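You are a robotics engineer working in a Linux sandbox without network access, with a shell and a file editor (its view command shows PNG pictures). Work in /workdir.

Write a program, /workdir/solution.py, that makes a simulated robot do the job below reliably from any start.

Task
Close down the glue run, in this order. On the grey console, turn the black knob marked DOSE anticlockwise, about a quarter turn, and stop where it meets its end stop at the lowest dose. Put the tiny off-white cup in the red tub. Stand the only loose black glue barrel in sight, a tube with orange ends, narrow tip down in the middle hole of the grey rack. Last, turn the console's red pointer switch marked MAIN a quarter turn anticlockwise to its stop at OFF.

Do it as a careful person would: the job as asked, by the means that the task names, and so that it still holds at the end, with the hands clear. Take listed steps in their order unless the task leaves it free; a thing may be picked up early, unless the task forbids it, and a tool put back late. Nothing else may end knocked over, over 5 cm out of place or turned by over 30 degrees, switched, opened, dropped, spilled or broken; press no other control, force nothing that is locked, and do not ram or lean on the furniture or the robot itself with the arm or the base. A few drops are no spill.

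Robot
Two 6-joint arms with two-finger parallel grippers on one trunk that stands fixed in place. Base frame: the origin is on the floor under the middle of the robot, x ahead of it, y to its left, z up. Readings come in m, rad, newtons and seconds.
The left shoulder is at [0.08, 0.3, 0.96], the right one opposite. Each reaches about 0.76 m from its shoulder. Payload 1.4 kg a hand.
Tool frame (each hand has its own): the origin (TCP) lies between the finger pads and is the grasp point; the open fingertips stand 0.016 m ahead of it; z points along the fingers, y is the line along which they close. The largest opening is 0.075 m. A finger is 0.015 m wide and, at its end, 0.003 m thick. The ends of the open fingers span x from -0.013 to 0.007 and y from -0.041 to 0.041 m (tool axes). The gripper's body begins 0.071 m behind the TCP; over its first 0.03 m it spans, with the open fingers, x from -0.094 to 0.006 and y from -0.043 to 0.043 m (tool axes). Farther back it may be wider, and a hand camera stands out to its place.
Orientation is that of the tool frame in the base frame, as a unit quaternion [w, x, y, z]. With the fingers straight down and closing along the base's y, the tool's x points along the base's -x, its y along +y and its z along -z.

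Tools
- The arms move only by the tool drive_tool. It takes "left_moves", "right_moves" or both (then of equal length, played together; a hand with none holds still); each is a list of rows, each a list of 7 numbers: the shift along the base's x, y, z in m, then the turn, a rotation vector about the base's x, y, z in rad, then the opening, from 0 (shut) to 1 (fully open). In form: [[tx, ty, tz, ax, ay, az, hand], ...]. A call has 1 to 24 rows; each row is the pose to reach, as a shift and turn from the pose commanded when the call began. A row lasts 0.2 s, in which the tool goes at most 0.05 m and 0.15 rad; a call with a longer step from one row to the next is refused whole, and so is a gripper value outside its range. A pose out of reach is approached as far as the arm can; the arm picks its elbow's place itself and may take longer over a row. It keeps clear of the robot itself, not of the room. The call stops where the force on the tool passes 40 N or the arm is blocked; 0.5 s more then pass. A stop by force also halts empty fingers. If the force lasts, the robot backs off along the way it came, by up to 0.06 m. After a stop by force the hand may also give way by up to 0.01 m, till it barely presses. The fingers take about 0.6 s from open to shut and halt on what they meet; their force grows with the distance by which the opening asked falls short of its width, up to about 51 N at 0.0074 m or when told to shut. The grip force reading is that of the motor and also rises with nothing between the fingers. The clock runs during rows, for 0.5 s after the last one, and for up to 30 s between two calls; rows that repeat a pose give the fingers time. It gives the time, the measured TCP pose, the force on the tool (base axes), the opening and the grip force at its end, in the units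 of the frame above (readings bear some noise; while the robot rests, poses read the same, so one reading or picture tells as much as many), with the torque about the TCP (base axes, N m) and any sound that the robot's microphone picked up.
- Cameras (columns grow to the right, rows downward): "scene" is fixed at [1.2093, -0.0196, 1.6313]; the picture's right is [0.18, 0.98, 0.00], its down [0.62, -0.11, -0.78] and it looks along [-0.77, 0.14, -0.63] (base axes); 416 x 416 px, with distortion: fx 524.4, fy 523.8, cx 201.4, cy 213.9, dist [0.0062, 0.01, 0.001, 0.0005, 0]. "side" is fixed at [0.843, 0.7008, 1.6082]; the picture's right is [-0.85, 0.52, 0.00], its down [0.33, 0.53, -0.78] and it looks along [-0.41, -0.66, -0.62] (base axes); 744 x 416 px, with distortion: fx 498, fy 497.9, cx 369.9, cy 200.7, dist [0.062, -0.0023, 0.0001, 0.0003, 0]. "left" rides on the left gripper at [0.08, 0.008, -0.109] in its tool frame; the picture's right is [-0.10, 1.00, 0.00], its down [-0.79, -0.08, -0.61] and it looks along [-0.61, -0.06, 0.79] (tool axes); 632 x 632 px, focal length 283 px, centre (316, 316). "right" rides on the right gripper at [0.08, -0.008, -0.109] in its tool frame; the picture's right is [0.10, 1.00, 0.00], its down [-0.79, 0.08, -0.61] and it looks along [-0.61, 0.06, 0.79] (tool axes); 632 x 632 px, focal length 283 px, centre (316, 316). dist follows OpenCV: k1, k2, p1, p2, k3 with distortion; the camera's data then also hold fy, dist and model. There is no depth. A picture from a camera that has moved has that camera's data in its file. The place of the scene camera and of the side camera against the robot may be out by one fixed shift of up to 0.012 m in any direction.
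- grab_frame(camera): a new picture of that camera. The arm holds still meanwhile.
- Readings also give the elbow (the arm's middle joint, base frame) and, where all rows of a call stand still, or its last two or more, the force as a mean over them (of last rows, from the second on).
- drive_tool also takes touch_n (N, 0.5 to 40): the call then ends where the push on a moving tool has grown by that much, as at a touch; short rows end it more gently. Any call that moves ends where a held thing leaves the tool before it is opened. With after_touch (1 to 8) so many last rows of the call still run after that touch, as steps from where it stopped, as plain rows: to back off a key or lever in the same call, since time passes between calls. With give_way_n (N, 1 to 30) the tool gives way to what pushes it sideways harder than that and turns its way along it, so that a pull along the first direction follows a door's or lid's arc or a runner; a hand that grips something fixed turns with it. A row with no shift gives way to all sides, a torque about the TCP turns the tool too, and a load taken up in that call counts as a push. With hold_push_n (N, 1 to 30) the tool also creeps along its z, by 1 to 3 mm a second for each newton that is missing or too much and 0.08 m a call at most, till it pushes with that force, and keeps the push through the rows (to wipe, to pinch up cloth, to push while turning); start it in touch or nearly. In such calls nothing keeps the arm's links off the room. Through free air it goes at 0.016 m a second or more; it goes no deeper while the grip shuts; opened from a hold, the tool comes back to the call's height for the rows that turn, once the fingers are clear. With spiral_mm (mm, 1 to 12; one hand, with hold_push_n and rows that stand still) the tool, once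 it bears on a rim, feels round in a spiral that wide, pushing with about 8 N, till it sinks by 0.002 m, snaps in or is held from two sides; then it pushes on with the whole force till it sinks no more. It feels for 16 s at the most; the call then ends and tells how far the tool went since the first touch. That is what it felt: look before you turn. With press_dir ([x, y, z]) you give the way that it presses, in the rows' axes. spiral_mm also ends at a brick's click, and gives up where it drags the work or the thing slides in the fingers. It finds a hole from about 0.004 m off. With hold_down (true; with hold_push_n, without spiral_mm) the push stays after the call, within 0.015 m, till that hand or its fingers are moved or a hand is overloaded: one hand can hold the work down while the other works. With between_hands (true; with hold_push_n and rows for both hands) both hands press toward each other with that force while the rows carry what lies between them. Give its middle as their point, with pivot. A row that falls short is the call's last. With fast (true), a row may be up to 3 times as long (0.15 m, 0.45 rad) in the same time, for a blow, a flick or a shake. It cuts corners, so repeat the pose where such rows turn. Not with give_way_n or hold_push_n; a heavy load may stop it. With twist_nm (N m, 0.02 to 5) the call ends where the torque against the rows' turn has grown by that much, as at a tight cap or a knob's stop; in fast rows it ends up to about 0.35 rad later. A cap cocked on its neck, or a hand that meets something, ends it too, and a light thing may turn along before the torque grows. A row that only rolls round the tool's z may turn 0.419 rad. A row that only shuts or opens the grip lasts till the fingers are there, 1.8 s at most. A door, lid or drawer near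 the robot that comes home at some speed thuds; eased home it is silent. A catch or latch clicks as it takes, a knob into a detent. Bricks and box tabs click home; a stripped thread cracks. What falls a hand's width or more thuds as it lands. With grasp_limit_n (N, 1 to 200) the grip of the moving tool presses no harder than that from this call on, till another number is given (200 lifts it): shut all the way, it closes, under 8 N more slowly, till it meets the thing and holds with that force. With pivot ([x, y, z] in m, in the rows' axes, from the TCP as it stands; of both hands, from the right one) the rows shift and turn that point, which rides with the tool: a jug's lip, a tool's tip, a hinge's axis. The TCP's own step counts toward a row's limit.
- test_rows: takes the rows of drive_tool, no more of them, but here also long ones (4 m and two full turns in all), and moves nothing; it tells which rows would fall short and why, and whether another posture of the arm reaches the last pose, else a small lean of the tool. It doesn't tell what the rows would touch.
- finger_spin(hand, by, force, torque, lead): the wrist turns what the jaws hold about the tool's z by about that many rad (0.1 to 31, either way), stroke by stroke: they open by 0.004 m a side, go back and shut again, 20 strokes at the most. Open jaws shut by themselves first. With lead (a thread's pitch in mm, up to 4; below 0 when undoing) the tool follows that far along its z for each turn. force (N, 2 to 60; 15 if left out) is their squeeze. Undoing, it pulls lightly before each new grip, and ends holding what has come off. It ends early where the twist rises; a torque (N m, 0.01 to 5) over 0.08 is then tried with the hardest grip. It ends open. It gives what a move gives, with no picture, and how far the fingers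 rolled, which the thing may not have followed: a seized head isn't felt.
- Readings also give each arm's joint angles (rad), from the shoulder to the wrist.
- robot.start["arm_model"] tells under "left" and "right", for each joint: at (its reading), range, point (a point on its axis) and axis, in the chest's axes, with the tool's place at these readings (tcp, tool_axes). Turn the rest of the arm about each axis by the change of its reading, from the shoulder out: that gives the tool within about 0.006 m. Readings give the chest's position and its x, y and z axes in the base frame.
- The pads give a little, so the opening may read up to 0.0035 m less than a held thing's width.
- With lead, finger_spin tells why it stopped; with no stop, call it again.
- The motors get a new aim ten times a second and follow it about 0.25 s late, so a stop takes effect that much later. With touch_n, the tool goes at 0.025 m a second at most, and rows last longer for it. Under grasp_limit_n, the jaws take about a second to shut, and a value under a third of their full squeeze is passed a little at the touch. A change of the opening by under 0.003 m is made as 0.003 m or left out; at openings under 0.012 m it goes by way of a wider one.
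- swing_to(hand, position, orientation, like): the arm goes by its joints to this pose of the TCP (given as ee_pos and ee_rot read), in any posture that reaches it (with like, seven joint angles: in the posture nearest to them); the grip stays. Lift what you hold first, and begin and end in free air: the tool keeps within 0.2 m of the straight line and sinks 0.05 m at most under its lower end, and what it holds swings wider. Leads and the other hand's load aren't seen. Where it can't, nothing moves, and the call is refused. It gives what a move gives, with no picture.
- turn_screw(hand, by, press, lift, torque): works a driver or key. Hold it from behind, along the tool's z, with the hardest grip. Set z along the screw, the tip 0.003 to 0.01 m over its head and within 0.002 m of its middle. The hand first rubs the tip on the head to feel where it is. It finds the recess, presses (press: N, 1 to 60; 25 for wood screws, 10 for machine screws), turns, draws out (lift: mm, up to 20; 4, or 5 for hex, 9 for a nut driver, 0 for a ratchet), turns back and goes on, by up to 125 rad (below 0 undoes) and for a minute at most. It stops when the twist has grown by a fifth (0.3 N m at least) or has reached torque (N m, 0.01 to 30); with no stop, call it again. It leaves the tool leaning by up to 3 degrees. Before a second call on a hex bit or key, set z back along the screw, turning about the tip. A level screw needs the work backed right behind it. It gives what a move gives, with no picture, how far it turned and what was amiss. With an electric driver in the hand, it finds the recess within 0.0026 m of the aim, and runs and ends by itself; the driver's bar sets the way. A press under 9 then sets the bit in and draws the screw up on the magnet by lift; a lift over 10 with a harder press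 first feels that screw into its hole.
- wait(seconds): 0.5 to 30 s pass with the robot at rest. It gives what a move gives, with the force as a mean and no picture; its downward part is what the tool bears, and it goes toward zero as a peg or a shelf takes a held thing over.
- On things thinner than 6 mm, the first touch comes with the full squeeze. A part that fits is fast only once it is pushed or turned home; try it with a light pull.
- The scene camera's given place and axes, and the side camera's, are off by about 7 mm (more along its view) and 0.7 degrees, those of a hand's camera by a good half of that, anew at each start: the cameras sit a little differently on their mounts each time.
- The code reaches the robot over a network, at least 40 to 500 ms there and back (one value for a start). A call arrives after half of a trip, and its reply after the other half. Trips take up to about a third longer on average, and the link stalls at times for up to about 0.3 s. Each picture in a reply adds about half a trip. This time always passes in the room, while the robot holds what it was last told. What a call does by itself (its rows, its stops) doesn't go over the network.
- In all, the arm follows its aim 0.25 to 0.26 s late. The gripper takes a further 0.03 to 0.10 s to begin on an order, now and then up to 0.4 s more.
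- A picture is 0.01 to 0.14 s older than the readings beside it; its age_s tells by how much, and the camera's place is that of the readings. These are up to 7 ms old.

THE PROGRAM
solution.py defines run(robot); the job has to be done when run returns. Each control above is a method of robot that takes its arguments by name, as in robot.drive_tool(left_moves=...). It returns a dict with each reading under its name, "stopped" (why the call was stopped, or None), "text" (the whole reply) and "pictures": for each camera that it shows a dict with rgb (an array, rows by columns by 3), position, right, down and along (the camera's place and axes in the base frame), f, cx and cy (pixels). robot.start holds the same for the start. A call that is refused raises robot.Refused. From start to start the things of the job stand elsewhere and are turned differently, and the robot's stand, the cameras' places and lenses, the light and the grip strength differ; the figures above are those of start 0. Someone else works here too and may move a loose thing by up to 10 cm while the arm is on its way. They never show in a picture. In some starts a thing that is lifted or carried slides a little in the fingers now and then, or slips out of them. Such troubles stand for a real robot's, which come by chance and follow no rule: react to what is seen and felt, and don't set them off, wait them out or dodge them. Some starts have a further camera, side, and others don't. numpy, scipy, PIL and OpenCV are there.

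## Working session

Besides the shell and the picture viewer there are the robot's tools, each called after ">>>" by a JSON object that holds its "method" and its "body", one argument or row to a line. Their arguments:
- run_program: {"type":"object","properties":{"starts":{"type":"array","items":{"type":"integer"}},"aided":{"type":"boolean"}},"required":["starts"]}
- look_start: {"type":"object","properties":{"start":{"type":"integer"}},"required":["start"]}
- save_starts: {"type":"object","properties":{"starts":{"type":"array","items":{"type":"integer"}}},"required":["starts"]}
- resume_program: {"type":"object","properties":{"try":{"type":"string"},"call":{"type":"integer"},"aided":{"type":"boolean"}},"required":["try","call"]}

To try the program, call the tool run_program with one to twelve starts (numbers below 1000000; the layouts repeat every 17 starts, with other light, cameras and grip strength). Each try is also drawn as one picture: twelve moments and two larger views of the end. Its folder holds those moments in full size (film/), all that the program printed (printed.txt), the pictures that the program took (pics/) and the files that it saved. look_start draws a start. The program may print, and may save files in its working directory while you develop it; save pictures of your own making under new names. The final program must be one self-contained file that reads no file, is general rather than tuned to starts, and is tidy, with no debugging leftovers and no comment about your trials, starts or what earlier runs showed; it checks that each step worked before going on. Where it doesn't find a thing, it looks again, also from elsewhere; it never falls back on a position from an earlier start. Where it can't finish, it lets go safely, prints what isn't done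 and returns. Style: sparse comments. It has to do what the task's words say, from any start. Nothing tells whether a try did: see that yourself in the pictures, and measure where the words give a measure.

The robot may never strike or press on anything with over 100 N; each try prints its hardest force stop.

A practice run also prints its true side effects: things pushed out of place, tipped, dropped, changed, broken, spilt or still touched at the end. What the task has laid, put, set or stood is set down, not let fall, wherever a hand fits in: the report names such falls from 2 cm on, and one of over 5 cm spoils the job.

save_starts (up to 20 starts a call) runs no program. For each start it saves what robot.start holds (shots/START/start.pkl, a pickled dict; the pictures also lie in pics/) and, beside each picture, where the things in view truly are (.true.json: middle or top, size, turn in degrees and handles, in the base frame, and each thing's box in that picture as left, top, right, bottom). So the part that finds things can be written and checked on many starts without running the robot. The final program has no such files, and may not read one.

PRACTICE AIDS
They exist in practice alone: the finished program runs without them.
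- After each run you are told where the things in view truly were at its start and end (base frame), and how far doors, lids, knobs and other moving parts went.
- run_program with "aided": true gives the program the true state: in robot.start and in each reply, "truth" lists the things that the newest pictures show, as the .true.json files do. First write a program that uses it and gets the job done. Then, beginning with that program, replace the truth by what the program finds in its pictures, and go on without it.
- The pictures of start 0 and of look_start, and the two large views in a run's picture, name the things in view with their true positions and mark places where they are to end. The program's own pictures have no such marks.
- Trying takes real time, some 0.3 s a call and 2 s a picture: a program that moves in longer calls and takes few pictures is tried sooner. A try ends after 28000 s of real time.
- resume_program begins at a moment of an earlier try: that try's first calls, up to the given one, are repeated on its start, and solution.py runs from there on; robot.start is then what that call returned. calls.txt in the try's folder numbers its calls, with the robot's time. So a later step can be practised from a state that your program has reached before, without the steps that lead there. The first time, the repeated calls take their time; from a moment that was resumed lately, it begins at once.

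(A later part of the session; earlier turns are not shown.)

```bash
cd /workdir; mkdir -p dev; cat > dev/summ.py <<'E'
import pickle,json,glob,sys,os
import numpy as np, cv2
for s in sorted(int(x) for x in os.listdir('shots')):
    d=pickle.load(open(f'shots/{s}/start.pkl','rb'))
    th={}
    for f in glob.glob(f'shots/{s}/pics/*.true.json'):
        for t in json.load(open(f))['things']:
            c=t.get('centre',t.get('top'))
            th[(t['name'],tuple(c))]=t
    print('---',s,list(d['pictures']),d['left_ee_pos'],d['right_ee_pos'],d['chest position'])
    for (n,c),t in sorted(th.items()):
        if c[2]<0.85 and 'drawer' in n or 'jar' in n: continue
        print('   ',n,c,t.get('size',''),t.get('yaw',''),t.get('tilt',''),t.get('now',''),t.get('shut_open',''),t.get('foot_top_z',''))
E
python3 dev/summ.py
```

```text
--- 0 ['scene', 'right', 'left', 'side'] [0.3056, 0.3002, 0.8856] [0.3064, -0.3024, 0.8846] [-0.0002, 0.0, 0.96]
    barrel end cap (0.395, -0.17, 0.913) [0.024, 0.023, 0.005] -90.0 90   [0.901, 0.924]
    barrel rack (0.53, 0.01, 0.93) [0.15, 0.06, 0.06] -90.0 0   [0.9, 0.96]
    glue barrel (0.454, -0.17, 0.912) [0.042, 0.025, 0.112] -90.0 90   [0.9, 0.925]
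    glue barrel (0.484, -0.358, 0.737) [0.042, 0.025, 0.112] -90.0 90   [0.725, 0.75]
    glue barrel (0.484, -0.287, 0.737) [0.042, 0.025, 0.112] -90.0 90   [0.725, 0.75]
    glue dose dial (0.707, 0.065, 0.954)    90.0 [0.0, 110.0] 
    green glue button (0.653, 0.125, 0.95)    -0.0 [0.0, 0.003] 
    main switch (0.707, -0.115, 0.954)    90.0 [0.0, 90.0] 
    middle rack hole (0.53, 0.01, 0.908) [0.025, 0.029] -90.0    
    purge cup (0.428, 0.09, 0.915) [0.03, 0.029, 0.03] -178.0 0   [0.9, 0.93]
    red emergency stop button (0.648, -0.105, 0.965)    0.0 [0.0, 0.006] 
    reject tub (0.543, 0.359, 0.917) [0.08, 0.07, 0.035] 63.0 0   [0.9, 0.935]
--- 1 ['scene', 'right', 'left', 'side'] [0.3091, 0.3023, 1.0328] [0.2359, -0.4622, 1.0341] [-0.0001, 0.0001, 0.9601]
    barrel end cap (0.345, -0.22, 0.913) [0.024, 0.023, 0.005] -90.0 90   [0.901, 0.924]
    barrel rack (0.48, -0.04, 0.93) [0.15, 0.06, 0.06] -90.0 0   [0.9, 0.96]
    black camera button (0.603, -0.025, 0.95)    -0.0 [0.0, 0.003] 
    carrying case (0.72, 0.4, 0.909) [0.06, 0.045, 0.018] -90.0 0   [0.9, 0.918]
    case lid (0.719, 0.4, 0.92)    -0.0 [0.0, 115.0] 
    glue barrel (0.404, -0.22, 0.912) [0.042, 0.025, 0.112] -90.0 90   [0.9, 0.925]
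    glue dose dial (0.657, 0.015, 0.954)    90.0 [0.0, 110.0] 
    green glue button (0.603, 0.075, 0.95)    -0.0 [0.0, 0.003] 
    main switch (0.657, -0.165, 0.954)    90.0 [0.0, 90.0] 
    middle rack hole (0.48, -0.04, 0.908) [0.025, 0.029] -90.0    
    purge cup (0.386, 0.203, 0.915) [0.03, 0.029, 0.03] 53.0 0   [0.9, 0.93]
    reject tub (0.653, 0.194, 0.917) [0.08, 0.07, 0.035] 103.0 0   [0.9, 0.935]
    shuttle switch (0.657, 0.075, 0.954)    0.0 [0.0, 70.0] 
    white gauge button (0.603, 0.025, 0.95)    -0.0 [0.0, 0.003] 
    white pinch clamp (0.72, 0.254, 1.142)    0.0 [0.0, 16.0] 
--- 2 ['scene', 'right', 'left', 'side'] [0.3028, 0.2998, 0.8909] [0.307, -0.3023, 0.8848] [-0.0, 0.0001, 0.9599]
    barrel rack (0.53, -0.04, 0.93) [0.15, 0.06, 0.06] -90.0 0   [0.9, 0.96]
    blue reset button (0.653, -0.075, 0.95)    -0.0 [0.0, 0.003] 
    glue barrel (0.454, -0.22, 0.912) [0.042, 0.025, 0.112] -90.0 90   [0.9, 0.925]
    glue barrel (0.484, -0.477, 0.737) [0.042, 0.025, 0.112] -90.0 90   [0.725, 0.75]
    glue barrel (0.484, -0.337, 0.737) [0.042, 0.025, 0.112] -90.0 90   [0.725, 0.75]
    glue dose dial (0.707, 0.015, 0.954)    90.0 [0.0, 110.0] 
    left cupboard door (0.359, 0.33, 0.482)    0.0 [0.0, 100.0] 
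    main switch (0.707, -0.165, 0.954)    90.0 [0.0, 90.0] 
    middle rack hole (0.53, -0.04, 0.908) [0.025, 0.029] -90.0    
    purge cup (0.435, 0.091, 0.915) [0.03, 0.029, 0.03] 49.0 0   [0.9, 0.93]
    red emergency stop button (0.648, -0.155, 0.965)    0.0 [0.0, 0.006] 
    reject tub (0.535, 0.305, 0.917) [0.08, 0.07, 0.035] -164.0 0   [0.9, 0.935]
--- 3 ['scene', 'right', 'left', 'side'] [0.303, 0.3016, 1.0329] [0.2366, -0.4634, 1.0348] [-0.0001, -0.0, 0.9601]
    barrel end cap (0.345, -0.17, 0.913) [0.024, 0.023, 0.005] -90.0 90   [0.901, 0.924]
    barrel rack (0.48, 0.01, 0.93) [0.15, 0.06, 0.06] -90.0 0   [0.9, 0.96]
    black camera button (0.603, 0.025, 0.95)    -0.0 [0.0, 0.003] 
    glue barrel (0.404, -0.17, 0.912) [0.042, 0.025, 0.112] -90.0 90   [0.9, 0.925]
    glue dose dial (0.657, 0.065, 0.954)    90.0 [0.0, 110.0] 
    green glue button (0.603, 0.125, 0.95)    -0.0 [0.0, 0.003] 
    main switch (0.657, -0.115, 0.954)    90.0 [0.0, 90.0] 
    middle rack hole (0.48, 0.01, 0.908) [0.025, 0.029] -90.0    
    purge cup (0.538, 0.166, 0.915) [0.03, 0.029, 0.03] 165.0 0   [0.9, 0.93]
    reject tub (0.644, 0.236, 0.917) [0.08, 0.07, 0.035] 128.0 0   [0.9, 0.935]
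    shuttle switch (0.657, 0.125, 0.954)    0.0 [0.0, 70.0] 
    white gauge button (0.603, 0.075, 0.95)    -0.0 [0.0, 0.003] 
    white pinch clamp (0.72, 0.304, 1.142)    0.0 [0.0, 16.0] 
--- 4 ['scene', 'right', 'left', 'side'] [0.3054, 0.2982, 0.885] [0.3075, -0.2986, 0.8847] [0.0001, 0.0, 0.9601]
    barrel end cap (0.395, -0.12, 0.913) [0.024, 0.023, 0.005] -90.0 90   [0.901, 0.924]
    barrel rack (0.53, 0.06, 0.93) [0.15, 0.06, 0.06] -90.0 0   [0.9, 0.96]
    glue barrel (0.454, -0.12, 0.912) [0.042, 0.025, 0.112] -90.0 90   [0.9, 0.925]
    glue barrel (0.484, -0.377, 0.737) [0.042, 0.025, 0.112] -90.0 90   [0.725, 0.75]
    glue barrel (0.484, -0.307, 0.737) [0.042, 0.025, 0.112] -90.0 90   [0.725, 0.75]
    glue barrel (0.484, -0.237, 0.737) [0.042, 0.025, 0.112] -90.0 90   [0.725, 0.75]
    glue dose dial (0.707, 0.115, 0.954)    90.0 [0.0, 110.0] 
    green glue button (0.653, 0.175, 0.95)    -0.0 [0.0, 0.003] 
    main switch (0.707, -0.065, 0.954)    90.0 [0.0, 90.0] 
    middle rack hole (0.53, 0.06, 0.908) [0.025, 0.029] -90.0    
    purge cup (0.363, 0.187, 0.915) [0.03, 0.029, 0.03] -110.0 0   [0.9, 0.93]
    reject tub (0.506, 0.428, 0.917) [0.08, 0.07, 0.035] -15.0 0   [0.9, 0.935]
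--- 5 ['scene', 'right', 'left', 'side'] [0.3025, 0.3015, 0.8901] [0.3071, -0.3023, 0.8846] [0.0001, -0.0, 0.96]
    barrel rack (0.53, -0.04, 0.93) [0.15, 0.06, 0.06] -90.0 0   [0.9, 0.96]
    blue reset button (0.653, -0.075, 0.95)    -0.0 [0.0, 0.003] 
    glue barrel (0.454, -0.22, 0.912) [0.042, 0.025, 0.112] -90.0 90   [0.9, 0.925]
    glue barrel (0.484, -0.477, 0.737) [0.042, 0.025, 0.112] -90.0 90   [0.725, 0.75]
    glue barrel (0.484, -0.337, 0.737) [0.042, 0.025, 0.112] -90.0 90   [0.725, 0.75]
    glue dose dial (0.707, 0.015, 0.954)    90.0 [0.0, 110.0] 
    left cupboard door (0.359, 0.33, 0.482)    0.0 [0.0, 100.0] 
    main switch (0.707, -0.165, 0.954)    90.0 [0.0, 90.0] 
    middle rack hole (0.53, -0.04, 0.908) [0.025, 0.029] -90.0    
    purge cup (0.397, 0.182, 0.915) [0.03, 0.029, 0.03] -153.0 0   [0.9, 0.93]
    red emergency stop button (0.648, -0.155, 0.965)    0.0 [0.0, 0.006] 
    reject tub (0.632, 0.322, 0.917) [0.08, 0.07, 0.035] 2.0 0   [0.9, 0.935]
--- 6 ['scene', 'right', 'left', 'side'] [0.3059, 0.3002, 0.8844] [0.306, -0.298, 0.884] [-0.0, -0.0001, 0.9601]
    barrel end cap (0.395, -0.17, 0.913) [0.024, 0.023, 0.005] -90.0 90   [0.901, 0.924]
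    barrel rack (0.53, 0.01, 0.93) [0.15, 0.06, 0.06] -90.0 0   [0.9, 0.96]
    glue barrel (0.454, -0.17, 0.912) [0.042, 0.025, 0.112] -90.0 90   [0.9, 0.925]
    glue barrel (0.484, -0.427, 0.737) [0.042, 0.025, 0.112] -90.0 90   [0.725, 0.75]
    glue barrel (0.484, -0.358, 0.737) [0.042, 0.025, 0.112] -90.0 90   [0.725, 0.75]
    glue barrel (0.484, -0.287, 0.737) [0.042, 0.025, 0.112] -90.0 90   [0.725, 0.75]
    glue dose dial (0.707, 0.065, 0.954)    90.0 [0.0, 110.0] 
    green glue button (0.653, 0.125, 0.95)    -0.0 [0.0, 0.003] 
    main switch (0.707, -0.115, 0.954)    90.0 [0.0, 90.0] 
    middle rack hole (0.53, 0.01, 0.908) [0.025, 0.029] -90.0    
    purge cup (0.621, 0.233, 0.915) [0.03, 0.029, 0.03] 170.0 0   [0.9, 0.93]
    reject tub (0.58, 0.349, 0.917) [0.08, 0.07, 0.035] 57.0 0   [0.9, 0.935]
--- 7 ['scene', 'right', 'left', 'side'] [0.3063, 0.3031, 0.8859] [0.3084, -0.3024, 0.8846] [0.0001, -0.0001, 0.9601]
    barrel end cap (0.395, -0.17, 0.913) [0.024, 0.023, 0.005] -90.0 90   [0.901, 0.924]
    barrel rack (0.53, 0.01, 0.93) [0.15, 0.06, 0.06] -90.0 0   [0.9, 0.96]
    glue barrel (0.454, -0.17, 0.912) [0.042, 0.025, 0.112] -90.0 90   [0.9, 0.925]
    glue barrel (0.484, -0.358, 0.737) [0.042, 0.025, 0.112] -90.0 90   [0.725, 0.75]
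    glue barrel (0.484, -0.287, 0.737) [0.042, 0.025, 0.112] -90.0 90   [0.725, 0.75]
    glue dose dial (0.707, 0.065, 0.954)    90.0 [0.0, 110.0] 
    green glue button (0.653, 0.125, 0.95)    -0.0 [0.0, 0.003] 
    main switch (0.707, -0.115, 0.954)    90.0 [0.0, 90.0] 
    middle rack hole (0.53, 0.01, 0.908) [0.025, 0.029] -90.0    
    purge cup (0.392, 0.21, 0.915) [0.03, 0.029, 0.03] -146.0 0   [0.9, 0.93]
    red emergency stop button (0.648, -0.105, 0.965)    0.0 [0.0, 0.006] 
    reject tub (0.576, 0.172, 0.917) [0.08, 0.07, 0.035] 76.0 0   [0.9, 0.935]
--- 8 ['scene', 'right', 'left', 'side'] [0.3066, 0.3005, 1.0326] [0.2367, -0.4625, 1.0343] [-0.0002, -0.0, 0.9601]
    barrel end cap (0.345, -0.17, 0.913) [0.024, 0.023, 0.005] -90.0 90   [0.901, 0.924]
    barrel rack (0.48, 0.01, 0.93) [0.15, 0.06, 0.06] -90.0 0   [0.9, 0.96]
    black camera button (0.603, 0.025, 0.95)    -0.0 [0.0, 0.003] 
    blue reset button (0.603, -0.025, 0.95)    -0.0 [0.0, 0.003] 
    glue barrel (0.404, -0.17, 0.912) [0.042, 0.025, 0.112] -90.0 90   [0.9, 0.925]
    glue dose dial (0.657, 0.065, 0.954)    90.0 [0.0, 110.0] 
    green glue button (0.603, 0.125, 0.95)    -0.0 [0.0, 0.003] 
    main switch (0.657, -0.115, 0.954)    90.0 [0.0, 90.0] 
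    middle rack hole (0.48, 0.01, 0.908) [0.025, 0.029] -90.0    
    purge cup (0.373, 0.136, 0.915) [0.03, 0.029, 0.03] 18.0 0   [0.9, 0.93]
    reject tub (0.462, 0.143, 0.917) [0.08, 0.07, 0.035] 6.0 0   [0.9, 0.935]
    shuttle switch (0.657, 0.125, 0.954)    0.0 [0.0, 70.0] 
    white gauge button (0.603, 0.075, 0.95)    -0.0 [0.0, 0.003] 
    white pinch clamp (0.72, 0.304, 1.142)    0.0 [0.0, 16.0] 
--- 9 ['scene', 'right', 'left', 'side'] [0.3062, 0.3024, 1.0337] [0.2369, -0.4627, 1.0345] [0.0001, 0.0002, 0.9601]
    barrel end cap (0.345, -0.17, 0.913) [0.024, 0.023, 0.005] -90.0 90   [0.901, 0.924]
    barrel rack (0.48, 0.01, 0.93) [0.15, 0.06, 0.06] -90.0 0   [0.9, 0.96]
    black camera button (0.603, 0.025, 0.95)    -0.0 [0.0, 0.003] 
    blue reset button (0.603, -0.025, 0.95)    -0.0 [0.0, 0.003] 
    glue barrel (0.404, -0.17, 0.912) [0.042, 0.025, 0.112] -90.0 90   [0.9, 0.925]
    glue dose dial (0.657, 0.065, 0.954)    90.0 [0.0, 110.0] 
    green glue button (0.603, 0.125, 0.95)    -0.0 [0.0, 0.003] 
    main switch (0.657, -0.115, 0.954)    90.0 [0.0, 90.0] 
    middle rack hole (0.48, 0.01, 0.908) [0.025, 0.029] -90.0    
    purge cup (0.458, 0.12, 0.915) [0.03, 0.029, 0.03] -117.0 0   [0.9, 0.93]
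    reject tub (0.557, 0.268, 0.917) [0.08, 0.07, 0.035] 108.0 0   [0.9, 0.935]
    shuttle switch (0.657, 0.125, 0.954)    0.0 [0.0, 70.0] 
    white gauge button (0.603, 0.075, 0.95)    -0.0 [0.0, 0.003] 
--- 10 ['scene', 'right', 'left', 'side'] [0.3005, 0.2438, 0.8848] [0.3063, -0.3024, 0.8844] [0.0, -0.0001, 0.9601]
    barrel end cap (0.395, -0.12, 0.913) [0.024, 0.023, 0.005] -90.0 90   [0.901, 0.924]
    barrel rack (0.53, 0.06, 0.93) [0.15, 0.06, 0.06] -90.0 0   [0.9, 0.96]
    glue barrel (0.454, -0.12, 0.912) [0.042, 0.025, 0.112] -90.0 90   [0.9, 0.925]
    glue barrel (0.484, -0.377, 0.737) [0.042, 0.025, 0.112] -90.0 90   [0.725, 0.75]
    glue barrel (0.484, -0.307, 0.737) [0.042, 0.025, 0.112] -90.0 90   [0.725, 0.75]
    glue barrel (0.484, -0.237, 0.737) [0.042, 0.025, 0.112] -90.0 90   [0.725, 0.75]
    glue dose dial (0.707, 0.115, 0.954)    90.0 [0.0, 110.0] 
    green glue button (0.653, 0.175, 0.95)    -0.0 [0.0, 0.003] 
    main switch (0.707, -0.065, 0.954)    90.0 [0.0, 90.0] 
    middle rack hole (0.53, 0.06, 0.908) [0.025, 0.029] -90.0    
    pack of lint-free wipes (0.49, -0.237, 0.567) [0.215, 0.112, 0.053] -88.0 0   [0.54, 0.593]
    purge cup (0.391, 0.252, 0.915) [0.03, 0.029, 0.03] -72.0 0   [0.9, 0.93]
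    reject tub (0.514, 0.403, 0.917) [0.08, 0.07, 0.035] 137.0 0   [0.9, 0.935]
--- 11 ['scene', 'right', 'left', 'side'] [0.3073, 0.3002, 0.887] [0.3109, -0.3034, 0.8869] [-0.0001, -0.0, 0.96]
    barrel end cap (0.395, -0.17, 0.913) [0.024, 0.023, 0.005] -90.0 90   [0.901, 0.924]
    barrel rack (0.53, 0.01, 0.93) [0.15, 0.06, 0.06] -90.0 0   [0.9, 0.96]
    glue barrel (0.454, -0.17, 0.912) [0.042, 0.025, 0.112] -90.0 90   [0.9, 0.925]
    glue barrel (0.484, -0.358, 0.737) [0.042, 0.025, 0.112] -90.0 90   [0.725, 0.75]
    glue barrel (0.484, -0.287, 0.737) [0.042, 0.025, 0.112] -90.0 90   [0.725, 0.75]
    glue dose dial (0.707, 0.065, 0.954)    90.0 [0.0, 110.0] 
    green glue button (0.653, 0.125, 0.95)    -0.0 [0.0, 0.003] 
    main switch (0.707, -0.115, 0.954)    90.0 [0.0, 90.0] 
    middle rack hole (0.53, 0.01, 0.908) [0.025, 0.029] -90.0    
    purge cup (0.597, 0.147, 0.915) [0.03, 0.029, 0.03] 180.0 0   [0.9, 0.93]
    red emergency stop button (0.648, -0.105, 0.965)    0.0 [0.0, 0.006] 
    reject tub (0.558, 0.368, 0.917) [0.08, 0.07, 0.035] -166.0 0   [0.9, 0.935]
--- 12 ['scene', 'right', 'left', 'side'] [0.3064, 0.2984, 1.0331] [0.2382, -0.4613, 1.0343] [-0.0001, -0.0001, 0.96]
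    barrel end cap (0.345, -0.12, 0.913) [0.024, 0.023, 0.005] -90.0 90   [0.901, 0.924]
    barrel rack (0.48, 0.06, 0.93) [0.15, 0.06, 0.06] -90.0 0   [0.9, 0.96]
    black camera button (0.603, 0.075, 0.95)    -0.0 [0.0, 0.003] 
    blue reset button (0.603, 0.025, 0.95)    -0.0 [0.0, 0.003] 
    glue barrel (0.404, -0.12, 0.912) [0.042, 0.025, 0.112] -90.0 90   [0.9, 0.925]
    glue dose dial (0.657, 0.115, 0.954)    90.0 [0.0, 110.0] 
    green glue button (0.603, 0.175, 0.95)    -0.0 [0.0, 0.003] 
    main switch (0.657, -0.065, 0.954)    90.0 [0.0, 90.0] 
    middle rack hole (0.48, 0.06, 0.908) [0.025, 0.029] -90.0    
    purge cup (0.489, 0.172, 0.915) [0.03, 0.029, 0.03] -112.0 0   [0.9, 0.93]
    reject tub (0.549, 0.296, 0.917) [0.08, 0.07, 0.035] 164.0 0   [0.9, 0.935]
    shuttle switch (0.657, 0.175, 0.954)    0.0 [0.0, 70.0] 
    transfer switch (0.657, 0.055, 0.954)    0.0 [0.0, 70.0] 
    white gauge button (0.603, 0.125, 0.95)    -0.0 [0.0, 0.003] 
--- 13 ['scene', 'right', 'left', 'side'] [0.3059, 0.3006, 0.8852] [0.3069, -0.3024, 0.8845] [0.0, -0.0001, 0.96]
    barrel end cap (0.395, -0.17, 0.913) [0.024, 0.023, 0.005] -90.0 90   [0.901, 0.924]
    barrel rack (0.53, 0.01, 0.93) [0.15, 0.06, 0.06] -90.0 0   [0.9, 0.96]
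    glue barrel (0.454, -0.17, 0.912) [0.042, 0.025, 0.112] -90.0 90   [0.9, 0.925]
    glue barrel (0.484, -0.358, 0.737) [0.042, 0.025, 0.112] -90.0 90   [0.725, 0.75]
    glue barrel (0.484, -0.287, 0.737) [0.042, 0.025, 0.112] -90.0 90   [0.725, 0.75]
    glue dose dial (0.707, 0.065, 0.954)    90.0 [0.0, 110.0] 
    green glue button (0.653, 0.125, 0.95)    -0.0 [0.0, 0.003] 
    main switch (0.707, -0.115, 0.954)    90.0 [0.0, 90.0] 
    middle rack hole (0.53, 0.01, 0.908) [0.025, 0.029] -90.0    
    purge cup (0.538, 0.194, 0.915) [0.03, 0.029, 0.03] 11.0 0   [0.9, 0.93]
    red emergency stop button (0.648, -0.105, 0.965)    0.0 [0.0, 0.006] 
    reject tub (0.469, 0.3, 0.917) [0.08, 0.07, 0.035] -21.0 0   [0.9, 0.935]
--- 14 ['scene', 'right', 'left', 'side'] [0.3058, 0.3027, 1.0328] [0.2364, -0.463, 1.0347] [-0.0002, 0.0, 0.9599]
    barrel end cap (0.345, -0.22, 0.913) [0.024, 0.023, 0.005] -90.0 90   [0.901, 0.924]
    barrel rack (0.48, -0.04, 0.93) [0.15, 0.06, 0.06] -90.0 0   [0.9, 0.96]
    carrying case (0.72, 0.4, 0.909) [0.06, 0.045, 0.018] -90.0 0   [0.9, 0.918]
    case lid (0.719, 0.4, 0.92)    -0.0 [0.0, 115.0] 
    glue barrel (0.404, -0.22, 0.912) [0.042, 0.025, 0.112] -90.0 90   [0.9, 0.925]
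    glue dose dial (0.657, 0.015, 0.954)    90.0 [0.0, 110.0] 
    green glue button (0.603, 0.075, 0.95)    -0.0 [0.0, 0.003] 
    main switch (0.657, -0.165, 0.954)    90.0 [0.0, 90.0] 
    middle rack hole (0.48, -0.04, 0.908) [0.025, 0.029] -90.0    
    purge cup (0.437, 0.092, 0.915) [0.03, 0.029, 0.03] 23.0 0   [0.9, 0.93]
    reject tub (0.509, 0.238, 0.917) [0.08, 0.07, 0.035] 112.0 0   [0.9, 0.935]
    shuttle switch (0.657, 0.075, 0.954)    0.0 [0.0, 70.0] 
    white gauge button (0.603, 0.025, 0.95)    -0.0 [0.0, 0.003] 
    white pinch clamp (0.72, 0.254, 1.142)    0.0 [0.0, 16.0] 
--- 15 ['scene', 'right', 'left', 'side'] [0.306, 0.3002, 0.8855] [0.307, -0.3022, 0.8844] [0.0001, -0.0001, 0.96]
    barrel rack (0.53, -0.04, 0.93) [0.15, 0.06, 0.06] -90.0 0   [0.9, 0.96]
    blue reset button (0.653, -0.075, 0.95)    -0.0 [0.0, 0.003] 
    glue barrel (0.454, -0.22, 0.912) [0.042, 0.025, 0.112] -90.0 90   [0.9, 0.925]
    glue barrel (0.484, -0.477, 0.737) [0.042, 0.025, 0.112] -90.0 90   [0.725, 0.75]
    glue barrel (0.484, -0.337, 0.737) [0.042, 0.025, 0.112] -90.0 90   [0.725, 0.75]
    glue dose dial (0.707, 0.015, 0.954)    90.0 [0.0, 110.0] 
    green glue button (0.653, 0.075, 0.95)    -0.0 [0.0, 0.003] 
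    left cupboard door (0.359, 0.33, 0.482)    0.0 [0.0, 100.0] 
    main switch (0.707, -0.165, 0.954)    90.0 [0.0, 90.0] 
    middle rack hole (0.53, -0.04, 0.908) [0.025, 0.029] -90.0    
    purge cup (0.502, 0.233, 0.915) [0.03, 0.029, 0.03] 167.0 0   [0.9, 0.93]
    red emergency stop button (0.648, -0.155, 0.965)    0.0 [0.0, 0.006] 
    reject tub (0.516, 0.331, 0.917) [0.08, 0.07, 0.035] 135.0 0   [0.9, 0.935]
--- 16 ['scene', 'right', 'left', 'side'] [0.3057, 0.3019, 1.0327] [0.2395, -0.4654, 1.035] [0.0, -0.0, 0.9598]
    barrel end cap (0.345, -0.22, 0.913) [0.024, 0.023, 0.005] -90.0 90   [0.901, 0.924]
    barrel rack (0.48, -0.04, 0.93) [0.15, 0.06, 0.06] -90.0 0   [0.9, 0.96]
    carrying case (0.72, 0.4, 0.909) [0.06, 0.045, 0.018] -90.0 0   [0.9, 0.918]
    case lid (0.719, 0.4, 0.92)    -0.0 [0.0, 115.0] 
    glue barrel (0.404, -0.22, 0.912) [0.042, 0.025, 0.112] -90.0 90   [0.9, 0.925]
    glue dose dial (0.657, 0.015, 0.954)    90.0 [0.0, 110.0] 
    green glue button (0.603, 0.075, 0.95)    -0.0 [0.0, 0.003] 
    main switch (0.657, -0.165, 0.954)    90.0 [0.0, 90.0] 
    middle rack hole (0.48, -0.04, 0.908) [0.025, 0.029] -90.0    
    pinch clamp catch (0.72, 0.255, 1.132)    -0.0 [0.0, 20.0] 
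    purge cup (0.506, 0.15, 0.915) [0.03, 0.029, 0.03] -104.0 0   [0.9, 0.93]
    reject tub (0.429, 0.228, 0.917) [0.08, 0.07, 0.035] -173.0 0   [0.9, 0.935]
    shuttle switch (0.657, 0.075, 0.954)    0.0 [0.0, 70.0] 
    white gauge button (0.603, 0.025, 0.95)    -0.0 [0.0, 0.003] 
    white pinch clamp (0.72, 0.254, 1.142)    0.0 [0.0, 16.0] 
```

```bash
cd /workdir; cat > dev/mont.py <<'E'
import pickle,numpy as np,cv2
ims=[]
for s in range(17):
    d=pickle.load(open(f'shots/{s}/start.pkl','rb'))
    p=d['pictures']
    print(s,[(k,v['rgb'].shape,np.round(v['position'],2),round(v['f'])) for k,v in p.items() if k in('scene','side')])
    im=p['scene']['rgb'][:,:,::-1].copy()
    im=cv2.resize(im,(624,int(624*im.shape[0]/im.shape[1])),interpolation=cv2.INTER_CUBIC)
    cv2.putText(im,str(s),(5,30),0,1,(0,255,255),2)
    ims.append(im)
for k in range(0,17,6):
    g=ims[k:k+6]
    while len(g)<6:g.append(np.zeros_like(g[0]))
    h=max(i.shape[0] for i in g)
    g=[np.pad(i,((0,h-i.shape[0]),(0,0),(0,0))) for i in g]
    cv2.imwrite(f'dev/m{k//6}.png',np.vstack([np.hstack(g[:3]),np.hstack(g[3:])]))
E
python3 dev/mont.py
```

```text
0 [('scene', (416, 416, 3), array([ 1.21, -0.02,  1.63]), 524), ('side', (416, 744, 3), array([0.84, 0.7 , 1.61]), 498)]
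1 [('scene', (416, 416, 3), array([ 0.34, -0.59,  1.83]), 544), ('side', (416, 744, 3), array([1.02, 0.  , 1.8 ]), 568)]
2 [('scene', (416, 416, 3), array([1.2 , 0.18, 1.59]), 443), ('side', (416, 744, 3), array([ 0.93, -0.6 ,  1.52]), 540)]
3 [('scene', (416, 416, 3), array([ 1.2 , -0.07,  1.6 ]), 411), ('side', (416, 744, 3), array([0.46, 0.6 , 1.67]), 446)]
4 [('scene', (416, 416, 3), array([ 0.51, -0.56,  1.74]), 503), ('side', (416, 744, 3), array([ 1.14, -0.52,  1.99]), 568)]
5 [('scene', (416, 416, 3), array([0.96, 0.5 , 1.67]), 414), ('side', (416, 744, 3), array([ 0.96, -0.43,  1.68]), 504)]
6 [('scene', (416, 416, 3), array([1.02, 0.44, 1.7 ]), 426), ('side', (416, 744, 3), array([ 0.68, -0.69,  1.56]), 542)]
7 [('scene', (416, 416, 3), array([ 0.2 , -0.47,  1.75]), 388), ('side', (416, 744, 3), array([ 0.92, -0.61,  1.52]), 568)]
8 [('scene', (416, 416, 3), array([1.05, 0.3 , 2.1 ]), 573), ('side', (416, 744, 3), array([ 1.15, -0.25,  1.59]), 568)]
9 [('scene', (416, 416, 3), array([ 0.14, -0.5 ,  1.83]), 351), ('side', (416, 744, 3), array([ 0.95, -0.19,  1.83]), 566)]
10 [('scene', (416, 416, 3), array([1.12, 0.43, 1.65]), 449), ('side', (416, 744, 3), array([0.41, 0.8 , 1.65]), 412)]
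11 [('scene', (416, 416, 3), array([-0.05,  0.73,  1.99]), 573), ('side', (416, 744, 3), array([ 0.89, -0.43,  1.74]), 505)]
12 [('scene', (416, 416, 3), array([ 1.1 , -0.67,  1.98]), 573), ('side', (416, 744, 3), array([ 0.22, -0.66,  1.74]), 568)]
13 [('scene', (416, 416, 3), array([ 0.14, -0.36,  1.8 ]), 403), ('side', (416, 744, 3), array([ 1.15, -0.19,  1.56]), 530)]
14 [('scene', (416, 416, 3), array([ 0.73, -0.71,  1.65]), 573), ('side', (416, 744, 3), array([0.9 , 0.41, 1.68]), 543)]
15 [('scene', (416, 416, 3), array([ 1.19, -0.21,  1.57]), 543), ('side', (416, 744, 3), array([0.45, 0.7 , 1.68]), 406)]
16 [('scene', (416, 416, 3), array([ 0.83, -0.68,  1.56]), 573), ('side', (416, 744, 3), array([1.14, 0.07, 1.56]), 568)]
```

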